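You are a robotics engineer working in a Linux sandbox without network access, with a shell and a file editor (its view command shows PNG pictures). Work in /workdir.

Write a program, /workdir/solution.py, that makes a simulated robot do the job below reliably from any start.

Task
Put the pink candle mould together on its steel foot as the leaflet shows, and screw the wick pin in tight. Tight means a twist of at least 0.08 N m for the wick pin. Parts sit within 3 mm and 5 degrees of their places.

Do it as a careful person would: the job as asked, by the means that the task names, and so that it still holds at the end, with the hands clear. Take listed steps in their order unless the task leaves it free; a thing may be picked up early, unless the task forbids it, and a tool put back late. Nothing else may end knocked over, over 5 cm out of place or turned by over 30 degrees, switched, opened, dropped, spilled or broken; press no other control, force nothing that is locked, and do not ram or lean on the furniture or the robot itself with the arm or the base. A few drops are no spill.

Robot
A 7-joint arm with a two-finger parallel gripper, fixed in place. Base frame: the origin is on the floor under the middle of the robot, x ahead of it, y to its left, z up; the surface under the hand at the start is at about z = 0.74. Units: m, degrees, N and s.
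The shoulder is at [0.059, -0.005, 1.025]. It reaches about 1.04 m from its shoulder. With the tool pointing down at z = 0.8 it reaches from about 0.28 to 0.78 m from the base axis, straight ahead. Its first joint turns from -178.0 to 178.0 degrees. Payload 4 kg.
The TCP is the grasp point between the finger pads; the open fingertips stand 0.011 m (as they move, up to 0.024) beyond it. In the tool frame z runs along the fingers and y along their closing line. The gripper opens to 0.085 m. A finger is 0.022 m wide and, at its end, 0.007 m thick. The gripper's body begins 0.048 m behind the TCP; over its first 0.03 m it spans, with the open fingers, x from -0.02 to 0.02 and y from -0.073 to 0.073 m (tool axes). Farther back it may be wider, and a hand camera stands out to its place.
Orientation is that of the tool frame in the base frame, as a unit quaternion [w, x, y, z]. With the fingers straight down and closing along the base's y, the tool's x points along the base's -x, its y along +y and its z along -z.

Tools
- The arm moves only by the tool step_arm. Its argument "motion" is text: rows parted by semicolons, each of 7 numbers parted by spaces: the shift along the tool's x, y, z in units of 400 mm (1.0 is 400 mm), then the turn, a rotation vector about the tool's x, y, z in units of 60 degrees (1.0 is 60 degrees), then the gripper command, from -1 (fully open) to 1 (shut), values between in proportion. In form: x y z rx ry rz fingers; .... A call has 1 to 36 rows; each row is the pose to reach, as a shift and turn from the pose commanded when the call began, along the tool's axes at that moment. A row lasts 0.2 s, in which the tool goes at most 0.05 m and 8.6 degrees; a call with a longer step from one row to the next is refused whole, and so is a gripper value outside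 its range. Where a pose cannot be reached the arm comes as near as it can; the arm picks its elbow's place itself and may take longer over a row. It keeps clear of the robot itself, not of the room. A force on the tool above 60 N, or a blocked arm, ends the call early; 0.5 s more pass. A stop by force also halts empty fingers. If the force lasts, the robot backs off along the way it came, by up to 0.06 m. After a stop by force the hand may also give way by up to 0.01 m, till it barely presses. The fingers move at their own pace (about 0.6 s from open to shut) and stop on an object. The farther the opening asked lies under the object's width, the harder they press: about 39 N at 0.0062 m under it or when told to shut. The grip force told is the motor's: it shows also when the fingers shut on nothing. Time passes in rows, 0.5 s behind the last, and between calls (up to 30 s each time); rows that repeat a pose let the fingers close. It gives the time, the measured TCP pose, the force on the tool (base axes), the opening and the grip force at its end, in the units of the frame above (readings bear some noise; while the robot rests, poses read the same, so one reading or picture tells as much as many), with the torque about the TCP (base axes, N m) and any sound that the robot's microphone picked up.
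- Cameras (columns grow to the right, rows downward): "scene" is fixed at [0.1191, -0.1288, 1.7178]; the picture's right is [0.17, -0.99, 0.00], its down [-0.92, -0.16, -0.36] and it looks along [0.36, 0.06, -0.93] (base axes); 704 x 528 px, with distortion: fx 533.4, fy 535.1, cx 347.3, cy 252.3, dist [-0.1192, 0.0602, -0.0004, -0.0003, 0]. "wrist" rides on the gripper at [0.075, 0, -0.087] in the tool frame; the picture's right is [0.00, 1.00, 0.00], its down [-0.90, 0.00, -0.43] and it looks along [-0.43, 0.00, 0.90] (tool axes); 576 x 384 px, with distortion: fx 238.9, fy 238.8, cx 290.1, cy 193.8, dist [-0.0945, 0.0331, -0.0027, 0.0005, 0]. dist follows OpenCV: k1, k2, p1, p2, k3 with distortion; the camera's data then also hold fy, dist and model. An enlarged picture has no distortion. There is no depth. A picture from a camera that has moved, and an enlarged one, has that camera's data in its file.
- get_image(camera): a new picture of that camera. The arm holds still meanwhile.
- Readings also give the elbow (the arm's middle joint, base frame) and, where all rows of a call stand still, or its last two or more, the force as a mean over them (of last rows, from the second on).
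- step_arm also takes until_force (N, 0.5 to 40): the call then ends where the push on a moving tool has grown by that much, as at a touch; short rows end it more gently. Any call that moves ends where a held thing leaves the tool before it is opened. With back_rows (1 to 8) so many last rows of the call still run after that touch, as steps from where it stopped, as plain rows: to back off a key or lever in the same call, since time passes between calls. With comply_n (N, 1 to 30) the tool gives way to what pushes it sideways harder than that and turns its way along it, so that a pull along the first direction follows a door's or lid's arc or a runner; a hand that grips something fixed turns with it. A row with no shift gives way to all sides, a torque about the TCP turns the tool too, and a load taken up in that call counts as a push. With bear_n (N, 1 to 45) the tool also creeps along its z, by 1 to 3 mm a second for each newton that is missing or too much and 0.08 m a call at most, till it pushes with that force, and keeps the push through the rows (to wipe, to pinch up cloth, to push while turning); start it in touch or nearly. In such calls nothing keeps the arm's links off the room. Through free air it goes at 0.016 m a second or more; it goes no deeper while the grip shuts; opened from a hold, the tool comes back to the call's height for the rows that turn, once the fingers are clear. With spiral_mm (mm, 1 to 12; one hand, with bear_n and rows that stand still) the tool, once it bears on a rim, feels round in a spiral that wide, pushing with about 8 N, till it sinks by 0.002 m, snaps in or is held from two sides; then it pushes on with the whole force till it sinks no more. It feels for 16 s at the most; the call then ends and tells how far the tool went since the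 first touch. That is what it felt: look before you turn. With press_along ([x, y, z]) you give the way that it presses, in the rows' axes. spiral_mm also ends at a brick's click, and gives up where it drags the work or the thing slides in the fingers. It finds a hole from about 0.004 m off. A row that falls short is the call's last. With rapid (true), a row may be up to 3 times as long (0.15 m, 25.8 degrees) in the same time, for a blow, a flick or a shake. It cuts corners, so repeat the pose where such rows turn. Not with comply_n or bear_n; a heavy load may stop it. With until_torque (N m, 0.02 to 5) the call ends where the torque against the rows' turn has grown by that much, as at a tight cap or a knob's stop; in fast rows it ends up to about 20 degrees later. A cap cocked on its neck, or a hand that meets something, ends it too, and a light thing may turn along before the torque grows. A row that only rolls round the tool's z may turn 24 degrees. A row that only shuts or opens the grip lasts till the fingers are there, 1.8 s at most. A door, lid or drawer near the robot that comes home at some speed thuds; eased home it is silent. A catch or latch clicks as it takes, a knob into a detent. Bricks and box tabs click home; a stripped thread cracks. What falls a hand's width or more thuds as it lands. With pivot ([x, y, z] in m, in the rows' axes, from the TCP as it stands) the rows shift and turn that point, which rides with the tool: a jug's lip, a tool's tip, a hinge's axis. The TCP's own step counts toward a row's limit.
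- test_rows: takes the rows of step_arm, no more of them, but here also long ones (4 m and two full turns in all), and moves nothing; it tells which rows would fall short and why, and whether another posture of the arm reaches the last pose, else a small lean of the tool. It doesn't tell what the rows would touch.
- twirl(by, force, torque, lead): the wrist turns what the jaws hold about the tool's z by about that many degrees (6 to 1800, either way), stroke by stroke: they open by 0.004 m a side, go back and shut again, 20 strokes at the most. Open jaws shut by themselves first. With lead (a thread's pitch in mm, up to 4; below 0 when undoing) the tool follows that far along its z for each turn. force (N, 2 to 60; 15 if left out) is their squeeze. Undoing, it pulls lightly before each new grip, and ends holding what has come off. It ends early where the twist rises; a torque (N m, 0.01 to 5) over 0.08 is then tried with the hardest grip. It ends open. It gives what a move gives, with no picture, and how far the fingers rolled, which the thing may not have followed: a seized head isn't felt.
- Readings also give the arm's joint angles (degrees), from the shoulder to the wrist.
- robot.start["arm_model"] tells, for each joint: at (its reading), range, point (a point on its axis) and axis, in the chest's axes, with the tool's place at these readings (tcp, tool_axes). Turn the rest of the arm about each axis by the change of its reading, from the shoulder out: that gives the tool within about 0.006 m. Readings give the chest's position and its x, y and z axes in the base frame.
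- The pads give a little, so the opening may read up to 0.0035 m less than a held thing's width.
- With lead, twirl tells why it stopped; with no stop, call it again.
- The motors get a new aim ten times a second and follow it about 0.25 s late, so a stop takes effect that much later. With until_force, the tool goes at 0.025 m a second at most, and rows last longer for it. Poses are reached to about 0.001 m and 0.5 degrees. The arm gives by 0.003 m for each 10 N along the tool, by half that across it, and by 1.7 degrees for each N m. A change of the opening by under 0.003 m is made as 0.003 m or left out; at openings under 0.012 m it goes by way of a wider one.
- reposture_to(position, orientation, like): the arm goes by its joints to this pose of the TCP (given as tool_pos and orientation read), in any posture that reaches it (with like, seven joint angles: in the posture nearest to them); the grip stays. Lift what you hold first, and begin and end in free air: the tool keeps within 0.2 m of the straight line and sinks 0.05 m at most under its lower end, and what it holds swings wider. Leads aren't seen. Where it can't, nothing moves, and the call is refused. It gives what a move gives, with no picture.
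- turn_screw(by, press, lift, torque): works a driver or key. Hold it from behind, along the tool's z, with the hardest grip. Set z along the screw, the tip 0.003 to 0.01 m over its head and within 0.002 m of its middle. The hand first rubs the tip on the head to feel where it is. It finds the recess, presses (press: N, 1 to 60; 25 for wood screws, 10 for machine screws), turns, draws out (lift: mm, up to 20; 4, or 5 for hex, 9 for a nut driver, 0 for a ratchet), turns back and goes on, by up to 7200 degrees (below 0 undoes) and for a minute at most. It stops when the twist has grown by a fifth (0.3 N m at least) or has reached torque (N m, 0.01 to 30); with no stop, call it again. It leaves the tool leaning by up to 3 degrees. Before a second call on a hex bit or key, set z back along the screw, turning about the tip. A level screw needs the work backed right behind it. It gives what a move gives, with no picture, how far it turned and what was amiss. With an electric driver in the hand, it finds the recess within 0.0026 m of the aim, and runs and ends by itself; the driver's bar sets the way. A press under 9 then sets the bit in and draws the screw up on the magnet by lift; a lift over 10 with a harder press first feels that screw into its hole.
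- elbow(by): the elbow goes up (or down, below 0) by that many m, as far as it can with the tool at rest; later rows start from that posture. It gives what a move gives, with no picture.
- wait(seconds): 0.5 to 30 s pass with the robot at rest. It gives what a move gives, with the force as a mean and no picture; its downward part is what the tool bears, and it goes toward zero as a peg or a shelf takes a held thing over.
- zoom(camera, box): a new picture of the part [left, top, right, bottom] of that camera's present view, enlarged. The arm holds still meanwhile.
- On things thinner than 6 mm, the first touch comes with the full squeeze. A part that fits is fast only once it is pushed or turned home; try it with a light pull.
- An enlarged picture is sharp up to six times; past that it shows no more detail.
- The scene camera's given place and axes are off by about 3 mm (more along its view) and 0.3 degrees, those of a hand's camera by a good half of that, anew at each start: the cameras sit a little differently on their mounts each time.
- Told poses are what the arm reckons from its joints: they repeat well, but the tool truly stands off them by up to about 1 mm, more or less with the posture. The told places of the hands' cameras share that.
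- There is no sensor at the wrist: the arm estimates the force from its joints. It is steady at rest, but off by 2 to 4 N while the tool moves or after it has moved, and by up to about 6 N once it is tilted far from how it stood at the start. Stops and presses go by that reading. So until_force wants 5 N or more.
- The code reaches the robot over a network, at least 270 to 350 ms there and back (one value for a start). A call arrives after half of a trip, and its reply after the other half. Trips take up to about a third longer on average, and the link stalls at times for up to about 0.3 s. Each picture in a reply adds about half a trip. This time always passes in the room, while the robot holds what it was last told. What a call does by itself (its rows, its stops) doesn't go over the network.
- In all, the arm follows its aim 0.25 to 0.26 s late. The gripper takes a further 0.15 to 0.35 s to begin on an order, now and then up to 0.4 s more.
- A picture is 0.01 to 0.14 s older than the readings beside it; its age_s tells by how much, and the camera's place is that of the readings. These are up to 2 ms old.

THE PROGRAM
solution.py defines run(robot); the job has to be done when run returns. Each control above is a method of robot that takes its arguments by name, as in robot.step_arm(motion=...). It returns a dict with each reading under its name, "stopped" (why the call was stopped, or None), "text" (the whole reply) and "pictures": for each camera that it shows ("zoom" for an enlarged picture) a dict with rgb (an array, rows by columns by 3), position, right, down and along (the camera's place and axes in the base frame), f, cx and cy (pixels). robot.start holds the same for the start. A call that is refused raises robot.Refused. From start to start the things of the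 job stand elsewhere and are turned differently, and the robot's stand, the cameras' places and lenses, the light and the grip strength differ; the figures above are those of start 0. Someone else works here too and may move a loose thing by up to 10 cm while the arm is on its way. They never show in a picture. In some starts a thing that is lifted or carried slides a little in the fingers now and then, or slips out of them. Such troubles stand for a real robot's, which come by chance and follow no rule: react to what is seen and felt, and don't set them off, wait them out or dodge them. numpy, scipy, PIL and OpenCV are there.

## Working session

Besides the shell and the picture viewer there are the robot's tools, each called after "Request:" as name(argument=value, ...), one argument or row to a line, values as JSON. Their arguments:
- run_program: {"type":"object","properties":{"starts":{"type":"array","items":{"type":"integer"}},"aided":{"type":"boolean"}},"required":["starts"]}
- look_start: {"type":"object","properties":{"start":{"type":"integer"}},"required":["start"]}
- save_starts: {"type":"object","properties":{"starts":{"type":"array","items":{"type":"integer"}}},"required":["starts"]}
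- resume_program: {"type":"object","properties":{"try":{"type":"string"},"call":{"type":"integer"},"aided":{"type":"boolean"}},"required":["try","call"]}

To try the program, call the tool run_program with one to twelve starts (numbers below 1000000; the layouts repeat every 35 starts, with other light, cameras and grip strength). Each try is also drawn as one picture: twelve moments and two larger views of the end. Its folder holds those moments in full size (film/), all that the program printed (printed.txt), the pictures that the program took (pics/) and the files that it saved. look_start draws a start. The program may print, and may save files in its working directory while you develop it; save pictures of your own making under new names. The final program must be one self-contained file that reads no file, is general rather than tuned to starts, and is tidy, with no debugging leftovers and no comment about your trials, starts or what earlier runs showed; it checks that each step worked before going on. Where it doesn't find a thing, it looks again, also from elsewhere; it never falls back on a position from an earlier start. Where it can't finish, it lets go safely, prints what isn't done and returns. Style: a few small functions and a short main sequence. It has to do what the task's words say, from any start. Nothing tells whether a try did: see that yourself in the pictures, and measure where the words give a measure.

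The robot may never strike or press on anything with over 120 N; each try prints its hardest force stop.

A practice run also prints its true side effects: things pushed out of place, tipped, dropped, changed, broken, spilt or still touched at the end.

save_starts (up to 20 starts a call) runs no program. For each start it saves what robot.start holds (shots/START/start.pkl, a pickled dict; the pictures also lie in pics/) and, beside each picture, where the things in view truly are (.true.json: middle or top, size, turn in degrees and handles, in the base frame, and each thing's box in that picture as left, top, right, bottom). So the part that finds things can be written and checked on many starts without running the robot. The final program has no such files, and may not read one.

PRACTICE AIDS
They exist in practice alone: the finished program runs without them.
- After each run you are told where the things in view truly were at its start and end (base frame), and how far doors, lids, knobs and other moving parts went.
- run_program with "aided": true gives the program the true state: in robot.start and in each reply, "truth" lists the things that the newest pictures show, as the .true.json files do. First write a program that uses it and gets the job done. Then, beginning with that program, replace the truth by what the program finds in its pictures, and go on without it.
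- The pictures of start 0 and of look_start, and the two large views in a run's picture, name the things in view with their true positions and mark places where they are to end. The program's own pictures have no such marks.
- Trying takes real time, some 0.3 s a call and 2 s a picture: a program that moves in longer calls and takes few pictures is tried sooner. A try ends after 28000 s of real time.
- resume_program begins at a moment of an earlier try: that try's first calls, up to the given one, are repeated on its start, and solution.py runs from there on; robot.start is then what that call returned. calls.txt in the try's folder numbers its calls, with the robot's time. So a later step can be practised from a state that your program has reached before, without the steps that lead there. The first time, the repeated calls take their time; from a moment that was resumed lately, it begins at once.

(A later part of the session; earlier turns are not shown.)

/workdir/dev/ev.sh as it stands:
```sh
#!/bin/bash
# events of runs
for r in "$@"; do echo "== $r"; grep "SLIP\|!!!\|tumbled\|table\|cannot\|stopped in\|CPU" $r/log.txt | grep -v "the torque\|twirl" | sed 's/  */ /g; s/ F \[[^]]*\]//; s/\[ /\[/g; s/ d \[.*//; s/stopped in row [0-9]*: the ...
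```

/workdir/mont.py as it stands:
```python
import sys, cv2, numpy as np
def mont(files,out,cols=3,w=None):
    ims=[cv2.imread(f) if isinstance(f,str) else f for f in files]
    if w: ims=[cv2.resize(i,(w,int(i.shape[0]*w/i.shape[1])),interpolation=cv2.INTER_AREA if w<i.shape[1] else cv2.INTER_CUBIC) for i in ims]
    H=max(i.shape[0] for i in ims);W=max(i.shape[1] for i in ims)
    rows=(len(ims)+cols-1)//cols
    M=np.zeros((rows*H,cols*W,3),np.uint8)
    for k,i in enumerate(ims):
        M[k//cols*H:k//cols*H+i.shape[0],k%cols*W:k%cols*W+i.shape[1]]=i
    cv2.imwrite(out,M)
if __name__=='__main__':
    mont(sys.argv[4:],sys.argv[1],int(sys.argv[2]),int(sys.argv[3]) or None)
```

```bash
cd /workdir; dev/ev.sh runs/019_start{0,2,13} | cut -c1-160; ls runs/019_start0 | grep -v "^v" 
```

```text
== runs/019_start0
 124.6 set_in [558. -135.6 825. 0.3 -0.3 -0. ] ('OFF', array([-0.2, 0.5, -18.1, 0. , -0. , -0.2])) w 62.1 j [-6 42 16 90 -14 50 27] stopped in row 20: the force
 136.5 set_in [557.6 -135.1 824.4 0. -0.2 -0. ] ('OFF', array([-0.6, 0.1, -17.4, -0.1, 0. , 0.1])) w 62.1 j [-6 42 15 90 -13 50 26] stopped in row 21: the force
 138.1 SLIP at [558.4 -135.3 844.6 0. -0.2 -0.1] set_in fit w 74.1 INJECTED: left the tool []
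 138.1 !!! Trying again: the blue band slipped out of the fingers.
 151.9 locate_tumbled v026 hunt 332 blue share 0.67 [559.5 -134.7 791.3 90.5 0.2 -0.8]
 283.4 SLIP at [533.4 -267.1 793.9 -63.6 0. 0.3] travel set_in w 66.0 INJECTED: left the tool []
 283.4 !!! Trying again: the funnel slipped out of the fingers.
 297.9 locate_tumbled v042 hunt 707 steel share 0.77 [528.7 -287. 754.4 -58.8 -0.4 0.1]
 383.2 SLIP at [564.1 -16.4 909.2 -9.9 -0.5 1.1] travel set_in w 37.199999999999996 INJECTED: left the tool []
 383.2 !!! Trying again: the wick pin slipped out of the fingers.
 396.0 locate_tumbled v051 hunt 1043 black share 0.20 [592.9 -177.1 875.2 -94.7 58.5 3.4]
 420.2 locate_tumbled v053 hunt 1043 black share 0.25 [588.8 -167. 950.2 -92.2 53.5 3. ]
 444.6 locate_tumbled v055 hunt 1043 black share 0.57 [677.9 -116.7 751.5 101.4 73.9 15.2]
 476.8 pick [675.1 -102.4 773.4 -110.4 -20.6 26.6] ('OFF', array([-0.4, -0.7, -15.2, -0.2, -0. , -0.1])) w 38.7 j [36 67 60 92 -51 30 -72] stopped in row 9: the
 476.8 !!! Trying again: the fingers missed the wick pin.
 491.4 locate_tumbled v059 hunt 1043 black share 0.58 [677.5 -116.2 751.9 85.4 73.5 -0.2]
 521.0 pick [670.5 -102.2 773.3 -112.6 -19.5 30.1] ('OFF', array([1. , -3.7, -15.5, -0.8, -0.4, -0.5])) w 39.3 j [175 -52 169 95 78 37 -175] stopped in row 9: t
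 521.0 !!! Trying again: the fingers missed the wick pin.
 535.8 locate_tumbled v063 hunt 1043 black share 0.54 [677.5 -118.4 752.7 82.2 83.8 -2.9]
 570.6 pick [667.9 -103.6 773.7 -113.9 -25.3 33.8] ('OFF', array([0.4, -1. , -9.8, 0. , 0. , -0. ])) w 38.4 j [149 -81 107 97 118 95 -174] stopped in row 10: th
 570.6 !!! Trying again: the fingers missed the wick pin.
 585.5 locate_tumbled v067 hunt 1043 black share 0.58 [677.6 -116.3 750.7 92.1 73.7 6. ]
 621.7 pick [667.7 -98.4 773.3 -111.8 -20.1 29.5] ('OFF', array([-0.4, -0.2, -19.5, -0.2, -0.2, 0.3])) w 39.6 j [148 -73 114 96 108 81 -174] stopped in row 8: t
 621.7 !!! Trying again: the fingers missed the wick pin.
 636.5 locate_tumbled v071 hunt 1043 black share 0.60 [677.2 -115.9 752.7 83.2 73.5 -2.4]
 671.6 pick [676.8 -98. 778. -95. -34.8 0.6] ('OFF', array([-1.1, 1.5, -15.3, 0.1, -0.1, -0.2])) w 38.7 j [164 -74 124 63 85 92 -135] stopped in row 8: the forc
 671.6 !!! Trying again: the fingers missed the wick pin.
 685.5 locate_tumbled v075 hunt 1043 black share 0.56 [677.5 -116.2 752.2 86.6 73.8 0.6]
 721.5 pick [672.5 -104.6 773.5 -112.2 -18.9 30.8] ('OFF', array([1. , -0.6, -13.9, 0.1, 0.2, -0.1])) w 38.7 j [146 -75 111 97 111 82 -174] stopped in row 9: th
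 721.5 !!! Trying again: the fingers missed the wick pin.
 736.5 locate_tumbled v079 hunt 1043 black share 0.57 [677.7 -116.1 750.8 79.3 73.4 -6. ]
 768.6 pick [677.4 -106.8 768.5 -96.3 -29.7 2.1] ('OFF', array([-0.6, 0.3, -2.7, 0.1, 0.2, 0.1])) w 39.3 j [160 -74 124 66 83 88 -136] stopped in row 10: the fo
 793.8 set_in [559.2 -160.8 918.3 -88. 52.8 1.3] ('OFF', array([-7.8, -0.2, -6.7, 0.2, -0.1, -0.3])) w 25.2 j [116 -85 87 58 34 99 -89] stopped in row 2: the fo
 809.8 set_in [558.9 -161.2 917.9 -88.7 52.7 1. ] ('OFF', array([-7.9, -0.5, -5.9, 0.1, 0.1, 0.1])) w 25.2 j [115 -85 87 58 34 98 -90] stopped in row 2: the for
 825.9 set_in [558.4 -161. 917.4 -88. 52.8 1.8] ('OFF', array([-8. , -0.2, -5.5, 0.1, -0.2, -0.2])) w 25.2 j [115 -85 87 59 34 98 -90] stopped in row 2: the for
 829.9 !!! Trying again: the wick pin does not go onto its seat.
 861.2 locate_tumbled v087 hunt 1043 black share 0.53 [678.1 -117.1 751.2 77.7 73. -8.6]
 899.1 SLIP at [676.8 -110.2 837.8 -95.9 -28.7 2.5] travel set_in w 15.299999999999999  []
 899.1 !!! Trying again: the wick pin slipped out of the fingers.
 912.6 locate_tumbled v091 hunt 1043 black share 0.54 [695.8 -116.7 751.7 79.6 77.2 -5.2]
 944.8 !!! Trying again: the wick pin is not where it was.
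 961.3 locate_tumbled v095 hunt 1043 black share 0.61 [695.5 -118.2 752.7 72.7 83.9 -11.5]
 996.5 pick [686.9 -101.8 772.4 -128.7 -39. 42.1] ('OFF', array([1.8, -0.6, -5.4, 0. , -0.2, 0.4])) w 39.3 j [163 -85 115 79 119 106 -174] stopped in row 9: the
 996.5 !!! Trying again: the fingers missed the wick pin.
1014.6 locate_tumbled v099 hunt 1043 black share 0.60 [695.2 -118. 752.8 66.2 83.6 -17.9]
1046.2 pick [685.8 -98.5 772.8 -129.5 -39.3 42.7] ('OFF', array([0.6, 0.2, -8.5, -0.4, -0. , 0.1])) w 39.6 j [163 -86 114 78 120 108 -174] stopped in row 9: the
1046.2 !!! Trying again: the fingers missed the wick pin.
1062.5 locate_tumbled v103 hunt 1043 black share 0.56 [695.4 -118.1 753. 71.5 83.8 -12.6]
1098.2 pick [687.6 -101.1 772.2 -129.1 -39.8 42.6] ('OFF', array([1.5, -1.6, -6.7, -0.1, -0.1, 0.2])) w 38.7 j [164 -86 115 78 119 107 -174] stopped in row 9: t
1098.2 !!! Trying again: the fingers missed the wick pin.
1117.0 locate_tumbled v107 hunt 1043 black share 0.55 [695.4 -117.8 753. 69.2 83.7 -14.8]
1151.9 pick [687.3 -101.3 772.1 -129.8 -39.7 43. ] ('OFF', array([1.6, -1.4, -6.3, -0.3, 0.2, 0.4])) w 39.6 j [164 -86 114 78 120 107 -174] stopped in row 10: t
1151.9 !!! Trying again: the fingers missed the wick pin.
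1168.8 locate_tumbled v111 hunt 1043 black share 0.57 [695.4 -116.2 751.5 82.2 76.1 -2.6]
1203.2 pick [691. -107. 773.6 -112.5 -17.5 31.2] ('OFF', array([-0. , 0.2, -6.2, -0.3, 0.1, -0. ])) w 39.3 j [146 -75 112 94 110 79 -173] stopped in row 10: the
1203.2 !!! Trying again: the fingers missed the wick pin.
1219.1 locate_tumbled v115 hunt 1043 black share 0.53 [694.9 -118. 752.8 87.1 84.1 2.8]
1251.8 !!! Trying again: the wick pin is not where it was.
1269.9 locate_tumbled v119 hunt 1043 black share 0.56 [695.1 -116.5 752.8 81.4 77. -3.2]
1297.1 !!! Trying again: the wick pin is not where it was.
1314.2 locate_tumbled v123 hunt 1043 black share 0.57 [695.1 -117.8 752.6 77.8 84.1 -6.3]
1351.6 pick [688.3 -95.6 772.2 -129.1 -41. 41.7] ('OFF', array([0.4, -0.5, -12.5, -0.1, -0.1, -0.3])) w 39.6 j [166 -83 119 76 115 104 -174] stopped in row 9: t
1351.6 !!! Trying again: the fingers missed the wick pin.
1369.8 locate_tumbled v127 hunt 1043 black share 0.50 [695.1 -114.7 756.7 85.9 75.9 1. ]
1389.9 locate_tumbled v129 hunt 1043 black share 0.46 [694.3 -121.4 756. -89.7 77.5 -174. ]
1410.5 locate_tumbled v131 hunt 1043 black share 0.44 [715. -201.2 745.8 96.5 64.9 -175.4]
1432.0 locate_tumbled v133 hunt 1043 black share 0.23 [725.1 -208.5 784.7 10.8 76.5 8.6]
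1451.7 locate_tumbled v135 hunt 1043 black share 0.38 [713.6 -213.5 754.2 91.7 65.9 -179.7]
1473.2 locate_tumbled v137 hunt 1043 black share 0.23 [587.8 -170. 900.2 -98.6 56. 0.9]
1494.3 locate_tumbled v139 hunt 1043 black share 0.21 [590. -166.8 932.6 -97.8 53.5 -0.8]
1519.2 locate_tumbled v141 hunt 1043 black share 0.17 [548.6 90.6 845.2 -74.3 48.1 -0.9]
1548.2 !!! Trying again: the wick pin is not where it was.
1566.6 locate_tumbled v145 hunt 1043 black share 0.56 [695. -118.1 752.7 88.1 83.9 3.9]
1598.5 pick [688.5 -95.8 771.8 -129.5 -41.9 41.5] ('OFF', array([1.3, -0.8, -13.7, -0.2, 0.1, 0.3])) w 38.4 j [168 -81 124 74 110 101 -174] stopped in row 9: th
1598.5 !!! Trying again: the fingers missed the wick pin.
1616.8 locate_tumbled v149 hunt 1043 black share 0.55 [694.9 -118.1 752.9 93.4 84. 9.2]
1648.3 pick [689.4 -97.6 771.6 -128.7 -42.1 40.9] ('OFF', array([1.4, -0.9, -11.6, 0.2, -0.1, 0.1])) w 39.3 j [169 -79 129 74 106 98 -174] stopped in row 9: the
1648.3 !!! Trying again: the fingers missed the wick pin.
1667.2 locate_tumbled v153 hunt 1043 black share 0.57 [695. -118. 752.7 93.1 84. 8.8]
1694.6 !!! Trying again: the wick pin is not where it was.
1694.6 !!! Stopped: there were too many setbacks. Not done: fitting the wick pin, tightening the wick pin.
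1697.2 CPU 657.706000476
== runs/019_start2
 38.7 SLIP at [605.5 -276.8 866.8 -113. 0.1 0.2] travel set_in w 47.6 INJECTED: left the tool []
 38.7 !!! Trying again: the mould half slipped out of the fingers.
 55.7 locate_tumbled v013 hunt 485 pink share 0.56 [604.3 -301.1 783.8 -123.4 -0.1 0.3]
 197.1 SLIP at [607.5 -184.8 826.1 1. 0.5 0.3] set_in fit w 73.80000000000001 INJECTED: left the tool []
 197.1 !!! Trying again: the blue band slipped out of the fingers.
 211.9 locate_tumbled v029 hunt 332 blue share 0.45 [607.8 -185.6 805.6 -89.6 -2. 8.7]
 240.4 locate_tumbled v031 hunt 332 blue share 0.38 [606.8 -184.5 809.8 89.3 24.2 -0.6]
 334.0 SLIP at [608.6 -186.2 829.4 -89.2 0.3 0. ] set_in fit w 60.900000000000006 INJECTED: left the tool []
 334.0 !!! Trying again: the yellow band slipped out of the fingers.
 349.9 locate_tumbled v042 hunt 292 yellow share 0.56 [608.6 -185.7 806.9 90.6 6. -2.2]
 402.7 SLIP at [541.9 -182. 869.1 -11.1 -0.2 0. ] travel set_in w 64.0 INJECTED: left the tool []
 402.7 !!! Trying again: the red band slipped out of the fingers.
 417.5 locate_tumbled v048 hunt 264 red share 0.58 [521.2 -197.7 746.5 65.1 0. 0.7]
 533.5 SLIP at [573.6 -8.9 950.5 -5.6 -1.3 1.3] travel set_in w 37.1 INJECTED: left the tool []
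 533.5 !!! Trying again: the wick pin slipped out of the fingers.
 547.8 locate_tumbled v062 hunt 1043 black share 0.15 [555.8 97.9 852.8 55.6 38.2 1. ]
 575.2 locate_tumbled v064 hunt 1043 black share 0.49 [601.3 -125.3 771.4 50.2 78.2 7.9]
 603.3 locate_tumbled v066 hunt 1043 black share 0.23 [517.8 -204.3 736.8 47.1 62.2 -179.1]
 632.3 locate_tumbled v068 hunt 1043 black share 0.23 [645.6 -209.8 886.4 -100. 52.1 -3. ]
 661.0 locate_tumbled v070 hunt 1043 black share 0.26 [609.3 -165.5 946.3 45.8 54.8 8.7]
 695.2 !!! Trying again: the fingers missed the wick pin.
 712.7 locate_tumbled v074 hunt 1043 black share 0.52 [601.5 -125.2 770.9 40. 78.4 -2. ]
 738.7 locate_tumbled v076 hunt 1043 black share 0.23 [611.8 -148.3 884.6 41.3 49.6 5.8]
 766.2 locate_tumbled v078 hunt 1043 black share 0.25 [641.5 -222.9 922.8 -95. 57.8 0.5]
 793.7 locate_tumbled v080 hunt 1043 black share 0.23 [510.1 -208.9 750.2 48.9 75.6 -175.2]
 824.5 locate_tumbled v082 hunt 1043 black share 0.14 [537.3 85.8 876.2 163.8 68.7 2.6]
 874.7 !!! Trying again: the wick pin is not to be seen in the hand.
 923.3 locate_tumbled v087 hunt 1043 black share 0.44 [603.8 -129.4 765.9 61.6 85.1 22.6]
 949.3 locate_tumbled v089 hunt 1043 black share 0.24 [663.9 -111.6 767.9 101.8 86.4 11.3]
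 976.0 locate_tumbled v091 hunt 1043 black share 0.24 [645.6 -225.7 881.3 -102. 58.6 -5.2]
1002.7 locate_tumbled v093 hunt 1043 black share 0.23 [639.4 -214.9 927.3 -94.3 61.4 1.4]
1029.7 locate_tumbled v095 hunt 1043 black share 0.25 [507.5 -209.9 765.1 68.1 83.6 -151.5]
1056.1 locate_tumbled v097 hunt 1043 black share 0.27 [780.3 -124.4 746.5 -100.8 72.1 -8.9]
1080.2 locate_tumbled v099 hunt 1043 black share 0.17 [551.6 97.2 858. 56.2 40.5 0.9]
1346.2 !!! The mould is together and the wick pin is tight.
1348.3 CPU 528.0582147920001
== runs/019_start13
 35.0 SLIP at [633.4 81.2 859.9 -28.1 -0. 0.4] travel set_in w 47.5 INJECTED: left the tool []
 35.0 !!! Trying again: the mould half slipped out of the fingers.
 51.5 locate_tumbled v013 hunt 485 pink share 0.75 [627.1 99.6 783. -24.3 0. -0.1]
 133.1 SLIP at [747.7 -85.5 865.4 64.3 -9.6 -0.1] travel set_in w 47.5 INJECTED: left the tool []
 133.1 !!! Trying again: the mould half slipped out of the fingers.
 148.8 locate_tumbled v022 hunt 485 pink share 0.72 [751.8 -108.3 781.9 62.2 0.1 0.2]
 236.9 SLIP at [648.3 0.5 883. 7.5 -0.1 0.3] travel set_in w 74.2 INJECTED: left the tool []
 236.9 !!! Trying again: the blue band slipped out of the fingers.
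 251.3 locate_tumbled v031 hunt 332 blue share 0.11 [634.9 -12.6 811.1 -71. 44.5 43.6]
 279.6 locate_tumbled v033 hunt 332 blue share 0.07 [633.4 -19.3 833.8 -85.3 44.8 14. ]
 308.9 locate_tumbled v035 hunt 332 blue share 0.62 [625.3 62.8 755.4 88.4 16. -0.3]
 337.2 !!! Trying again: the blue band is not where it was.
 352.9 locate_tumbled v039 hunt 332 blue share 0.58 [654. 104.5 746.3 91.4 -0.2 -0.2]
 555.4 SLIP at [732.1 124.3 929.3 22. -3.3 0.9] travel set_in w 36.4 INJECTED: left the tool []
 555.4 !!! Trying again: the wick pin slipped out of the fingers.
 571.8 locate_tumbled v063 hunt 1043 black share 0.43 [706.1 184.8 859. -176.5 9. 1.5]
 597.7 locate_tumbled v065 hunt 1043 black share 0.24 [687.9 -6.2 888.1 -8.9 61.3 1.3]
 625.4 locate_tumbled v067 hunt 1043 black share 0.20 [685.2 -6.4 938.4 95.2 42.8 -3.6]
 651.2 !!! Trying again: the wick pin is not where it was.
 666.3 locate_tumbled v071 hunt 1043 black share 0.45 [705.9 186.7 864.3 -160.4 7.3 0.4]
 693.2 locate_tumbled v073 hunt 1043 black share 0.33 [805. 160.1 780.7 98.1 78.7 3.4]
 720.3 locate_tumbled v075 hunt 1043 black share 0.20 [689.7 -0.6 899.6 99. 56. 2. ]
 748.2 locate_tumbled v077 hunt 1043 black share 0.23 [688.2 -66.9 929.5 -94.8 56.1 0.7]
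 778.2 !!! Trying again: the wick pin is not where it was.
 793.9 locate_tumbled v081 hunt 1043 black share 0.44 [705. 187.3 866.5 -171.5 4.6 0.1]
 819.1 locate_tumbled v083 hunt 1043 black share 0.25 [688.7 -5.9 887.6 -13.8 60. -2.1]
 843.3 locate_tumbled v085 hunt 1043 black share 0.22 [688.5 -69.7 923.7 -96.8 53.5 -0.6]
 870.5 !!! Trying again: the wick pin is not where it was.
 886.3 locate_tumbled v089 hunt 1043 black share 0.24 [707.8 157.7 856.6 -90.8 72.6 -179.9]
 912.4 locate_tumbled v091 hunt 1043 black share 0.26 [692.2 -72.2 891.2 -98.8 55.6 -2.1]
 939.0 locate_tumbled v093 hunt 1043 black share 0.24 [688.7 2.4 925.2 90.5 59.2 -4.1]
 970.5 locate_tumbled v096 hunt 1043 black share 0.21 [707.9 157.8 857.7 -89.9 73.3 -179. ]
 996.5 locate_tumbled v098 hunt 1043 black share 0.30 [831.5 36. 740.5 -98.5 52.5 177. ]
1019.2 locate_tumbled v100 hunt 1043 black share 0.25 [692.4 -74.6 884.2 -102.6 56.7 -5. ]
1047.1 locate_tumbled v102 hunt 1043 black share 0.19 [684.9 -61.3 953.2 -95.6 57.8 -0.6]
1072.2 locate_tumbled v104 hunt 1043 black share 0.17 [866.9 9.5 798.3 10.4 61.7 3.3]
1092.1 locate_tumbled v106 hunt 1043 black share 0.25 [841.7 -146.8 735.1 103.9 60.4 -177.5]
1119.1 locate_tumbled v109 hunt 1043 black share 0.20 [707.5 157.1 857.3 -98.5 69. 173. ]
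1140.7 locate_tumbled v111 hunt 1043 black share 0.29 [810.9 82.4 774.3 102.6 70.6 7. ]
1161.8 locate_tumbled v113 hunt 1043 black share 0.30 [713.7 43.1 751.2 -105.5 79.6 166.1]
1184.1 locate_tumbled v115 hunt 1043 black share 0.35 [822.8 9.5 736.8 -96.1 78.8 172. ]
1205.6 locate_tumbled v117 hunt 1043 black share 0.23 [687.8 -6.4 918.2 97.4 52.9 0.4]
1227.5 locate_tumbled v119 hunt 1043 black share 0.24 [685.3 -7.4 950.4 90.6 60.8 -3.9]
1250.3 locate_tumbled v121 hunt 1043 black share 0.29 [865.2 -16.4 784.2 -85.4 63.3 -177.3]
1270.0 locate_tumbled v123 hunt 1043 black share 0.28 [838.2 -156.9 741.2 97.6 81.5 179.7]
1295.8 locate_tumbled v126 hunt 1043 black share 0.20 [707.6 159.8 868.1 -100. 65.4 172. ]
1316.6 locate_tumbled v128 hunt 1043 black share 0.34 [714.1 34.2 739. 111. 81.2 20.3]
1338.1 locate_tumbled v130 hunt 1043 black share 0.32 [833.9 53.5 750.9 -105.1 75.9 170.9]
1359.1 locate_tumbled v132 hunt 1043 black share 0.28 [692.9 -73.1 884.9 -101.4 59.2 -5.2]
1381.5 locate_tumbled v134 hunt 1043 black share 0.23 [687.2 -66.9 933.7 -95.1 49.2 2. ]
1404.6 locate_tumbled v136 hunt 1043 black share 0.37 [713.9 -88.1 744.5 -89.2 61.3 2.8]
1425.8 locate_tumbled v138 hunt 1043 black share 0.46 [714.7 -98.2 732.8 52.4 87.1 142.4]
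1446.7 locate_tumbled v140 hunt 1043 black share 0.35 [829.2 -106.9 744.4 93.5 76.9 -179.9]
1474.6 pick [710.7 -130.6 765.4 92.5 -41.5 -4.1] ('OFF', array([0.6, 1.4, -34.5, -1. , -0.6, -0.9])) w 39.6 j [-36 90 -71 21 31 92 108] stopped in row 5: the fo
1474.6 !!! Trying again: the fingers missed the wick pin.
1491.4 locate_tumbled v144 hunt 1043 black share 0.38 [714.6 -99.1 737.9 168.6 84.2 -101.6]
1514.5 locate_tumbled v146 hunt 1043 black share 0.26 [687.9 -2.2 875.6 -17.2 70. -9.6]
1537.2 locate_tumbled v148 hunt 1043 black share 0.23 [687.5 -69.4 932.2 -92.7 58. 2.7]
1561.7 locate_tumbled v150 hunt 1043 black share 0.23 [707. 160.4 867.2 -97.5 67.6 173.9]
1590.2 locate_tumbled v153 hunt 1043 black share 0.37 [714.6 -99.7 742.3 -87.6 74.2 3.1]
1613.5 locate_tumbled v155 hunt 1043 black share 0.25 [687.4 -6.3 887.8 -11.9 64.3 -2.4]
1636.0 locate_tumbled v157 hunt 1043 black share 0.21 [688.6 -75.2 922.5 -95.5 53.5 0.7]
1659.0 locate_tumbled v159 hunt 1043 black share 0.28 [842.3 -150.8 737.4 103.6 66.8 -177.6]
1680.2 locate_tumbled v161 hunt 1043 black share 0.28 [831.6 48.4 762.4 -97.9 69.4 176.4]
1703.7 locate_tumbled v163 hunt 1043 black share 0.17 [914.5 56.3 778.3 -138.6 60.9 177.2]
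1726.3 locate_tumbled v165 hunt 1043 black share 0.41 [705.7 184.8 858.5 -167.7 7.5 2.2]
1748.3 !!! Trying again: the wick pin is not where it was.
1763.4 locate_tumbled v169 hunt 1043 black share 0.21 [709.1 157.7 858.5 -89.7 72.4 -178.2]
1785.4 locate_tumbled v171 hunt 1043 black share 0.38 [821.3 35.1 739.6 -90.8 70.9 178.2]
1808.5 locate_tumbled v173 hunt 1043 black share 0.34 [822.3 9.6 740.9 -101.1 66.4 168.9]
1833.2 locate_tumbled v175 hunt 1043 black share 0.25 [687. -11.9 905.1 -14.3 55.4 -0.9]
1857.0 locate_tumbled v177 hunt 1043 black share 0.30 [688.8 3.1 925.1 92.2 60.3 -2.4]
1887.1 locate_tumbled v180 hunt 1043 black share 0.23 [709. 159.1 851.1 -95.8 71.6 175.7]
1912.2 locate_tumbled v182 hunt 1043 black share 0.37 [822.3 13. 741.4 -90.6 81.7 177.1]
1936.2 locate_tumbled v184 hunt 1043 black share 0.27 [831.8 45.1 763. -99. 58.4 176.7]
1959.5 locate_tumbled v186 hunt 1043 black share 0.24 [688.5 -8. 892.7 -14.3 55.1 -0.7]
1984.2 locate_tumbled v188 hunt 1043 black share 0.23 [688.6 -71.7 922.9 -95.9 53.9 0.5]
2010.8 locate_tumbled v190 hunt 1043 black share 0.22 [866.9 9.8 798.9 10.1 60.2 3.4]
2032.3 locate_tumbled v192 hunt 1043 black share 0.23 [836.7 -136.2 740.7 88. 81.6 170.1]
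2053.9 locate_tumbled v194 hunt 1043 black share 0.26 [865.5 -402.5 730.4 -61.3 69.5 156.5]
2084.6 locate_tumbled v197 hunt 1043 black share 0.22 [708.9 157.7 856.9 -86.8 72.9 -175.9]
2107.4 locate_tumbled v199 hunt 1043 black share 0.31 [814.4 71. 745.3 108.2 81.5 13.7]
2131.5 locate_tumbled v201 hunt 1043 black share 0.32 [822.1 13.4 739. -95.2 58.4 175.2]
2156.7 locate_tumbled v203 hunt 1043 black share 0.24 [692.3 -75.5 881.7 -93.8 53.1 3.3]
2180.7 locate_tumbled v205 hunt 1043 black share 0.25 [689.1 1.8 923.1 93.2 58.1 -1.7]
2204.3 locate_tumbled v207 hunt 1043 black share 0.29 [834.5 -19.9 739.9 102.1 76.2 -177.7]
2227.3 locate_tumbled v209 hunt 1043 black share 0.19 [873. -15.9 757.1 -116.6 76.6 172. ]
2247.9 locate_tumbled v211 hunt 1043 black share 0.28 [839. -169.1 741.3 98.6 59.3 -179.5]
2274.2 locate_tumbled v214 hunt 1043 black share 0.42 [705.8 184.7 856.7 161.2 6.3 -1.8]
2295.8 locate_tumbled v216 hunt 1043 black share 0.36 [710.4 26.1 744.4 -131.6 87.7 138.8]
2319.7 locate_tumbled v218 hunt 1043 black share 0.32 [813.2 21.3 793.1 95.9 74.9 1.2]
2342.3 locate_tumbled v220 hunt 1043 black share 0.26 [715.2 8.1 730.7 -88.9 62.4 -177.3]
2367.1 locate_tumbled v222 hunt 1043 black share 0.33 [832. 31.8 738.4 -96.6 60.4 178.2]
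2390.0 locate_tumbled v224 hunt 1043 black share 0.19 [689.6 -74.2 883.5 -95.2 58.8 2.5]
2412.6 locate_tumbled v226 hunt 1043 black share 0.28 [690.4 1.3 923.3 93.1 59.3 -0.8]
2434.1 locate_tumbled v228 hunt 1043 black share 0.29 [831.5 -152.4 737.3 97.7 61.3 -176. ]
2457.3 !!! Trying again: the wick pin is not where it was.
2472.3 locate_tumbled v232 hunt 1043 black share 0.17 [713.6 158.9 854. -92.9 73.3 -178.4]
2494.7 locate_tumbled v234 hunt 1043 black share 0.31 [814.2 71.3 748.1 100.3 75.1 5.1]
2517.1 locate_tumbled v236 hunt 1043 black share 0.19 [687. -11.1 904.7 -11.2 54.7 1.4]
2539.0 locate_tumbled v238 hunt 1043 black share 0.25 [688.7 3.1 921.8 90.6 58.7 -4.7]
2566.2 locate_tumbled v241 hunt 1043 black share 0.21 [708.3 157.7 857.1 -89.2 73.2 -178.4]
2588.2 locate_tumbled v243 hunt 1043 black share 0.30 [811.9 108.8 751.3 107.7 76.8 12.9]
2609.3 locate_tumbled v245 hunt 1043 black share 0.41 [822.5 17.5 738.2 -100. 77.4 168.4]
2630.6 locate_tumbled v247 hunt 1043 black share 0.29 [829.4 -4.2 737.4 -91.1 58.6 -179.8]
2651.4 locate_tumbled v249 hunt 1043 black share 0.24 [691.9 -72.9 889.6 -99.3 55.4 -2.4]
2674.6 locate_tumbled v251 hunt 1043 black share 0.19 [684.8 -56.8 956.2 -92.6 51.2 2.9]
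2699.9 locate_tumbled v253 hunt 1043 black share 0.30 [913.8 63.2 761. -132.3 58.4 -179.6]
2721.7 locate_tumbled v255 hunt 1043 black share 0.26 [841.9 -141.9 739.7 107.2 61.4 -175.4]
2721.7 cannot follow [813. 31.4 753. -109. -42.2 37.4] [655.8 -53.5 904.8 -89.8 55. -0. ]
2750.1 !!! Trying again: the wick pin is not where it was.
2767.6 locate_tumbled v259 hunt 1043 black share 0.29 [818.5 6.4 745. 109.3 78.1 -165. ]
2789.3 locate_tumbled v261 hunt 1043 black share 0.42 [822.4 14.2 740.6 -82.6 78. -174.7]
2813.2 locate_tumbled v263 hunt 1043 black share 0.38 [818.7 78.7 740.8 -86.7 70.3 -177.9]
2835.9 locate_tumbled v265 hunt 1043 black share 0.27 [688. -3.2 872.2 -11.6 73.1 -3.5]
2859.4 locate_tumbled v267 hunt 1043 black share 0.19 [688. -68.4 932. -94. 54.7 1.5]
2883.3 locate_tumbled v269 hunt 1043 black share 0.41 [705.6 187.1 864.1 -159. 8.4 -2.2]
2883.3 cannot follow [811.8 27.9 754.8 -111. -40.5 41.7] [655.8 -53.5 904.8 -89.8 55. -0. ]
2913.0 !!! Trying again: the wick pin is not where it was.
2929.9 locate_tumbled v273 hunt 1043 black share 0.35 [823.2 1.1 736. -84.3 71.9 -176.6]
2953.4 locate_tumbled v275 hunt 1043 black share 0.36 [822.1 11.1 744.4 -93.9 82.1 173.8]
2976.9 locate_tumbled v277 hunt 1043 black share 0.22 [688.8 -8.1 893.5 -14.6 56.7 -1.5]
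3001.3 locate_tumbled v279 hunt 1043 black share 0.19 [684.8 -63.7 957.9 -91. 58.9 3.1]
3026.9 locate_tumbled v281 hunt 1043 black share 0.40 [706.6 184.6 858.6 -157.3 11.1 7.2]
3055.8 locate_tumbled v284 hunt 1043 black share 0.35 [823. 3.7 737.6 -84. 74.1 -176.5]
3078.4 locate_tumbled v286 hunt 1043 black share 0.38 [822.3 10.5 743.2 -95.2 76.2 173.3]
3101.3 locate_tumbled v288 hunt 1043 black share 0.30 [837.6 69.4 737.4 -91.4 76.1 -174.7]
3124.5 locate_tumbled v290 hunt 1043 black share 0.27 [865.3 12.4 798.1 5.2 81.1 0.5]
3144.7 locate_tumbled v292 hunt 1043 black share 0.29 [837.7 -145. 734.5 90.9 73.6 173.1]
3168.1 locate_tumbled v294 hunt 1043 black share 0.20 [682.4 -58.6 922.9 -96.6 72.9 -0.7]
3191.3 locate_tumbled v296 hunt 1043 black share 0.22 [688.9 3.9 920.1 93.6 60.3 -1.9]
3216.7 locate_tumbled v298 hunt 1043 black share 0.20 [707.3 157.4 857.2 -98.1 72.7 172.8]
3238.9 locate_tumbled v300 hunt 1043 black share 0.24 [857.7 -362.6 793.3 -26.8 67.9 178.1]
3268.4 locate_tumbled v303 hunt 1043 black share 0.31 [820.8 21.7 762.9 89.9 76.1 175.6]
3292.8 locate_tumbled v305 hunt 1043 black share 0.29 [866.2 -12.6 775. -89.9 61.6 179. ]
3316.5 locate_tumbled v307 hunt 1043 black share 0.37 [816.9 83.9 754. -95.2 76.7 173. ]
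3341.7 locate_tumbled v309 hunt 1043 black share 0.22 [910.1 16.4 748.6 -113.4 58.7 178.6]
3364.8 locate_tumbled v311 hunt 1043 black share 0.40 [714.3 27. 742.5 -98.1 88.8 172.1]
3386.5 locate_tumbled v313 hunt 1043 black share 0.26 [843.3 -169.4 743.6 104.5 63.2 -175.5]
3409.2 locate_tumbled v315 hunt 1043 black share 0.30 [691.8 -72.3 889.3 -97. 56.1 -0.3]
3431.2 locate_tumbled v317 hunt 1043 black share 0.20 [685.4 -3.7 938.4 92.1 52.3 -5.1]
3454.9 locate_tumbled v319 hunt 1043 black share 0.21 [709.1 157.1 859.1 -90.7 67.4 -178.9]
3481.2 locate_tumbled v322 hunt 1043 black share 0.35 [823. 3.9 735.6 -105.4 80.8 162.1]
3502.7 locate_tumbled v324 hunt 1043 black share 0.30 [831.1 55.6 740.2 -97.1 72.1 176.7]
3524.6 locate_tumbled v326 hunt 1043 black share 0.33 [817.5 28. 742. 102.8 77.3 -171.8]
3546.3 locate_tumbled v328 hunt 1043 black share 0.36 [714.4 34.7 739.1 -146.5 85.8 123.7]
3567.6 locate_tumbled v330 hunt 1043 black share 0.29 [714.9 9.1 738.1 98.8 75.1 7.8]
3589.6 locate_tumbled v332 hunt 1043 black share 0.29 [831.8 -155.7 733.4 93.5 62.6 -179.8]
3612.3 locate_tumbled v334 hunt 1043 black share 0.28 [692.8 -73.1 887.1 -97.8 57.4 -1.6]
3634.4 locate_tumbled v336 hunt 1043 black share 0.19 [687.3 -9.2 934.2 92.5 69.3 -1.5]
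3659.2 locate_tumbled v338 hunt 1043 black share 0.39 [705.8 185. 859.7 -161.3 6.9 3.8]
3659.2 !!! Stopped: the wick pin is not to be seen. Not done: fitting the wick pin, tightening the wick pin.
3677.3 CPU 2323.153699157
calls.txt
film
film.png
log.txt
pics
pics.pkl
printed.txt
solution.py
```

```bash
cd /workdir; python3 mont.py /tmp/m.jpg 2 800 runs/019_start0/v05{5,6}.jpg runs/019_start2/v06{4,5}.jpg runs/019_start13/v06{3,4}.jpg
```

```text
(no output)
```

View /tmp/m.jpg

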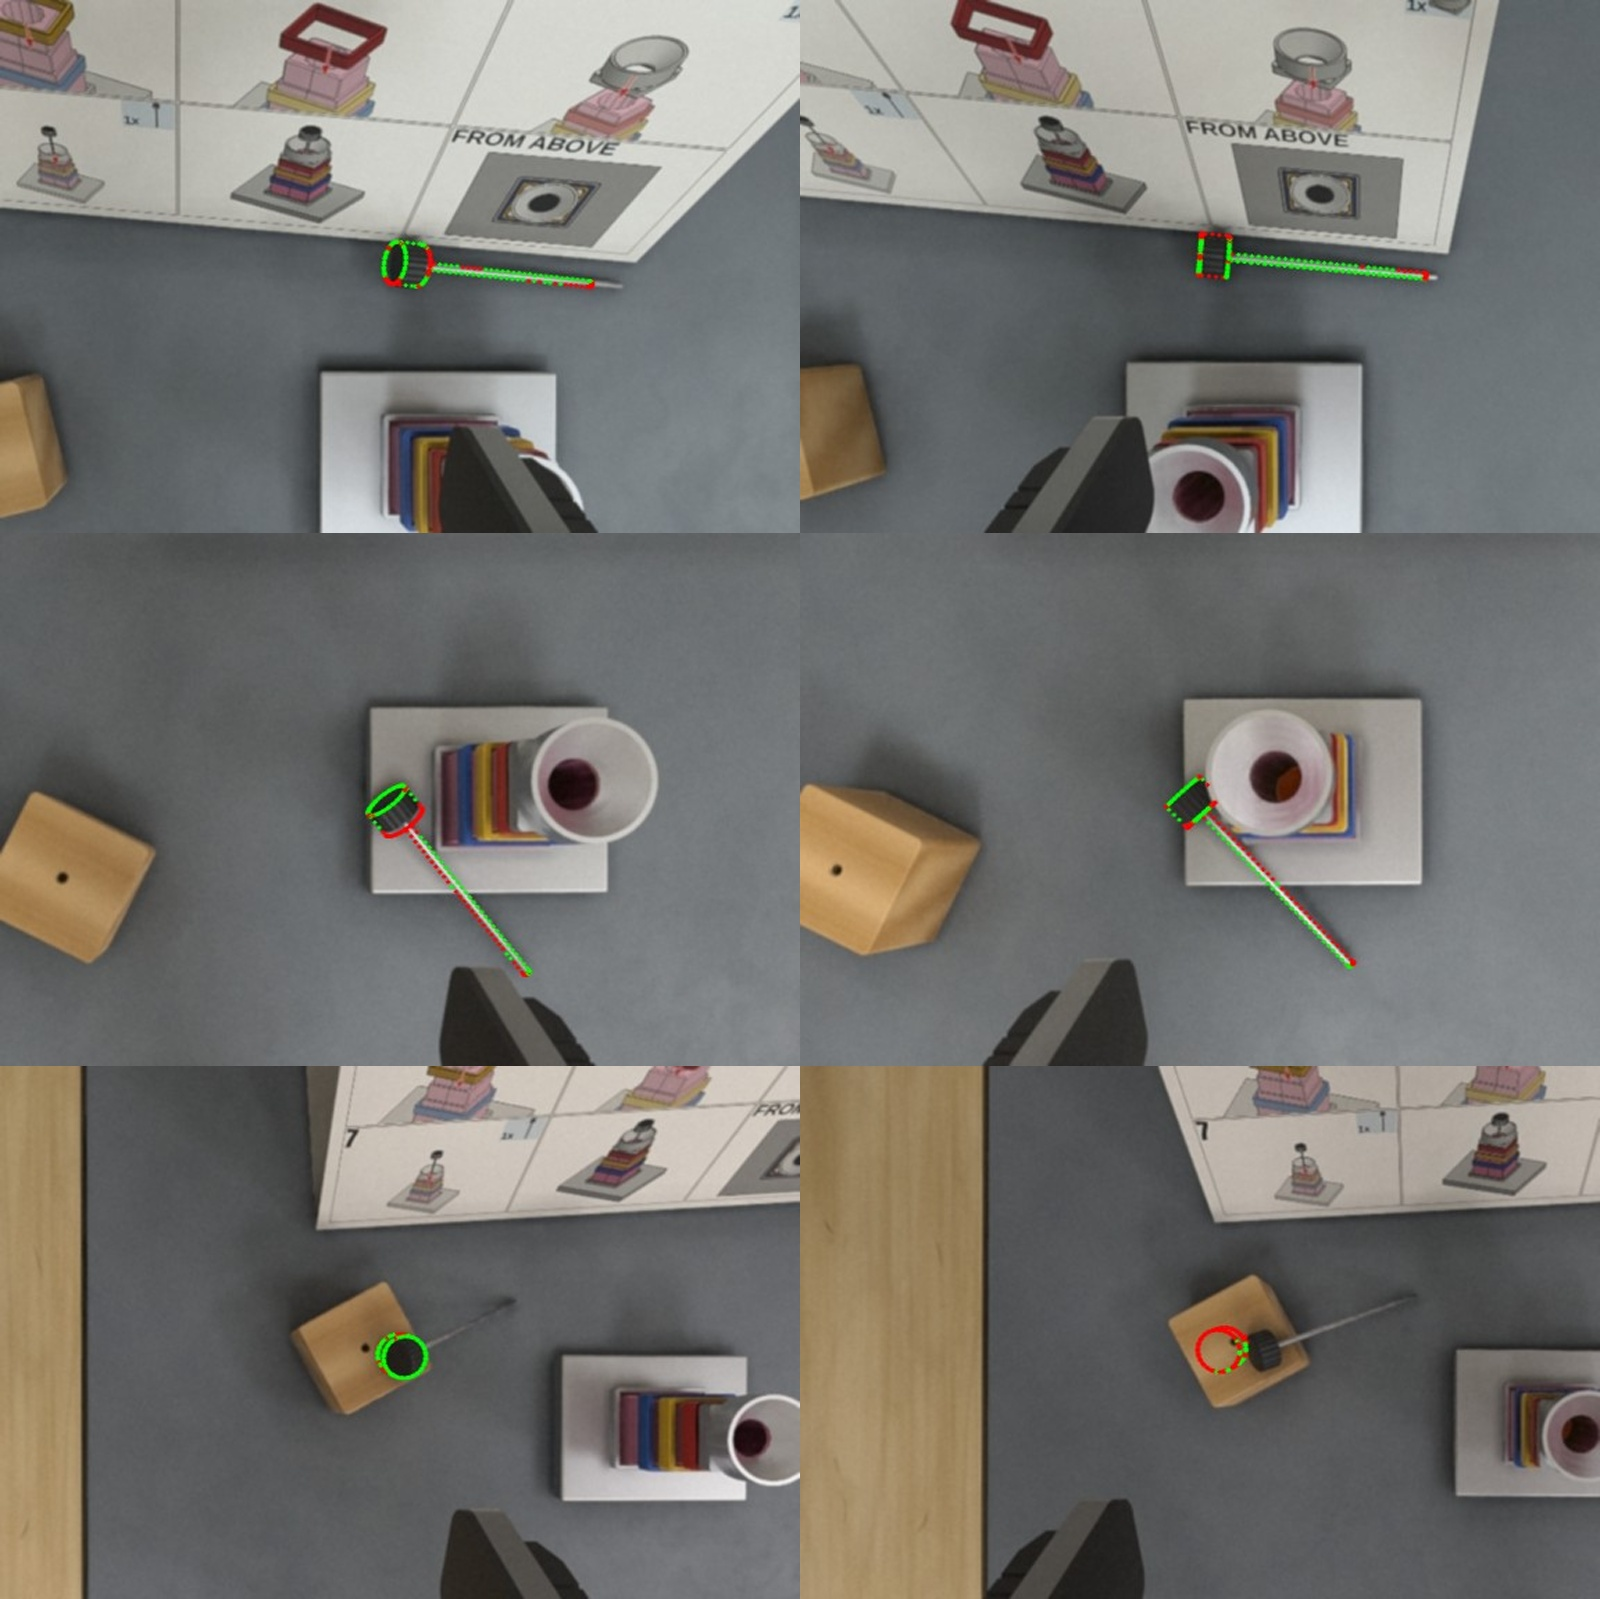

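```bash
cd /workdir; grep "inspect\|measure" runs/019_start0/log.txt | awk '$1>440 && $1<950' | grep locate | sed 's/  */ /g' | cut -c1-150; grep "inspect\|measure" runs/019_start2/log.txt | awk '$1>640' | grep locate | sed 's/  */ /g' | cut -c1-150
```

```text
 472.3 locate v057 inspect 1043 black share 0.50 [ 675. -247.5 715.7 107.2 78.1 22. ] d [-0.9 -7.1 -2.4 1.1 4.4 0. ]
 516.6 locate v061 inspect 1043 black share 0.41 [ 669.6 -246.2 714.9 85.6 79.2 1.2] d [-1.6 -2.1 -2.4 1.1 5.7 -0. ]
 566.2 locate v065 inspect 1043 black share 0.51 [ 667.8 -250.8 737. 81.3 85.3 -3.5] d [ 1.4 -1.6 -0.6 0.3 1.5 0. ]
 617.6 locate v069 inspect 1043 black share 0.47 [ 671.8 -246.3 714.3 95.5 79.4 10.2] d [-1.5 -3.5 -2. 0.9 5.8 -0. ]
 666.9 locate v073 inspect 1043 black share 0.47 [ 666.6 -244.7 713.2 83. 74.9 -2.3] d [ 1.2 1.1 -2.1 0.4 1.4 0. ]
 717.1 locate v077 inspect 1043 black share 0.42 [ 675.9 -247.3 715.3 87. 78.1 1.6] d [-1.2 -7.8 -3. 0.6 4.4 0. ]
 764.0 locate v081 inspect 1043 black share 0.50 [ 666.6 -244.2 711.2 78.9 74.4 -6.1] d [ 1.5 1. -1.5 0.3 1. 0. ]
 778.8 locate v082 measure 1043 black share 0.70 [ 559.5 -150.2 1030.2 -91. 33.6 179.5] d [-0.3 -0.1 1.5 0.1 11.3 0.7]
 783.5 locate v083 measure 1043 black share 0.70 [ 558.8 -145.1 995.3 -87.7 60. -178.5] d [-3.9 -0. 6.2 0. -3.6 -0.1]
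 799.8 locate v084 measure 1043 black share 0.72 [ 559.5 -160.3 995.9 -88.9 52.8 -179.9] d [ 0.8 0. -0.9 -0.2 0.1 0.1]
 815.8 locate v085 measure 1043 black share 0.72 [ 558.4 -160.7 997.2 -89. 53.1 -179.3] d [-0.2 0. -0.2 -0.1 -0.1 0.2]
 891.4 locate v089 inspect 1043 black share 0.48 [ 668.5 -245.4 711.6 77.3 73.8 -8.4] d [ 0.6 2.1 -1.6 0.6 0.8 0. ]
 944.8 locate v093 inspect 1043 black share 0.34 [ 685. -247.6 721.8 79.5 77.4 -5.7] d [ 0.3 -0.9 -1.7 -0.5 0.1 0. ]
 690.8 locate v072 inspect 1043 black share 0.43 [ 501.8 -213.3 743.7 55.3 82.6 13.7] d [ 0.1 1.3 -2.7 0.8 4.5 0. ]
 857.8 locate v084 inspect 1043 black share 0.48 [ 503.9 -213.8 744.3 39.5 80.9 -1.6] d [-0.4 -0.4 -1.5 0.9 2.4 -0. ]
 874.7 locate v085 measure 1043 black share 0.34 [ 610.2 -204.3 1027. -89.3 50.9 -177.6] d [ 3.7 -0.3 0.1 0.4 -6.7 0.9]
1112.5 locate v101 inspect 1043 black share 0.40 [ 498.8 -213.3 754.7 73.9 86.7 35.1] d [ 0.6 0.9 -1.8 0.3 1.8 0. ]
1127.4 locate v102 measure 1043 black share 0.67 [ 610. -202.9 1027.9 -89.7 46.5 -178.5] d [ 2.8 -0.2 -0.7 0.2 -2.1 0.8]
1131.8 locate v103 measure 1043 black share 0.67 [ 609.6 -192.8 997.2 -88.9 40. -179.3] d [-4.5 0. 3.4 -0.1 2.5 -0.3]
1146.2 locate v104 inspect 1043 black share 0.60 [ 608.8 -179.8 758.6 89.9 2.8 0.2] d [ 5. 0.4 -2.4 0.2 2.8 0. ]
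1152.9 locate v105 inspect 1043 black share 0.11 [ 609.4 -178.7 757.9 89.8 1.6 1.2] d [ 1.2 -0.6 -0.6 1. -1.2 0. ]
```

```bash
cd /workdir; python3 mont.py /tmp/m.jpg 3 520 runs/019_start0/v0{65,83,85}.jpg runs/019_start2/v{085,103,105}.jpg
```

```text
(no output)
```

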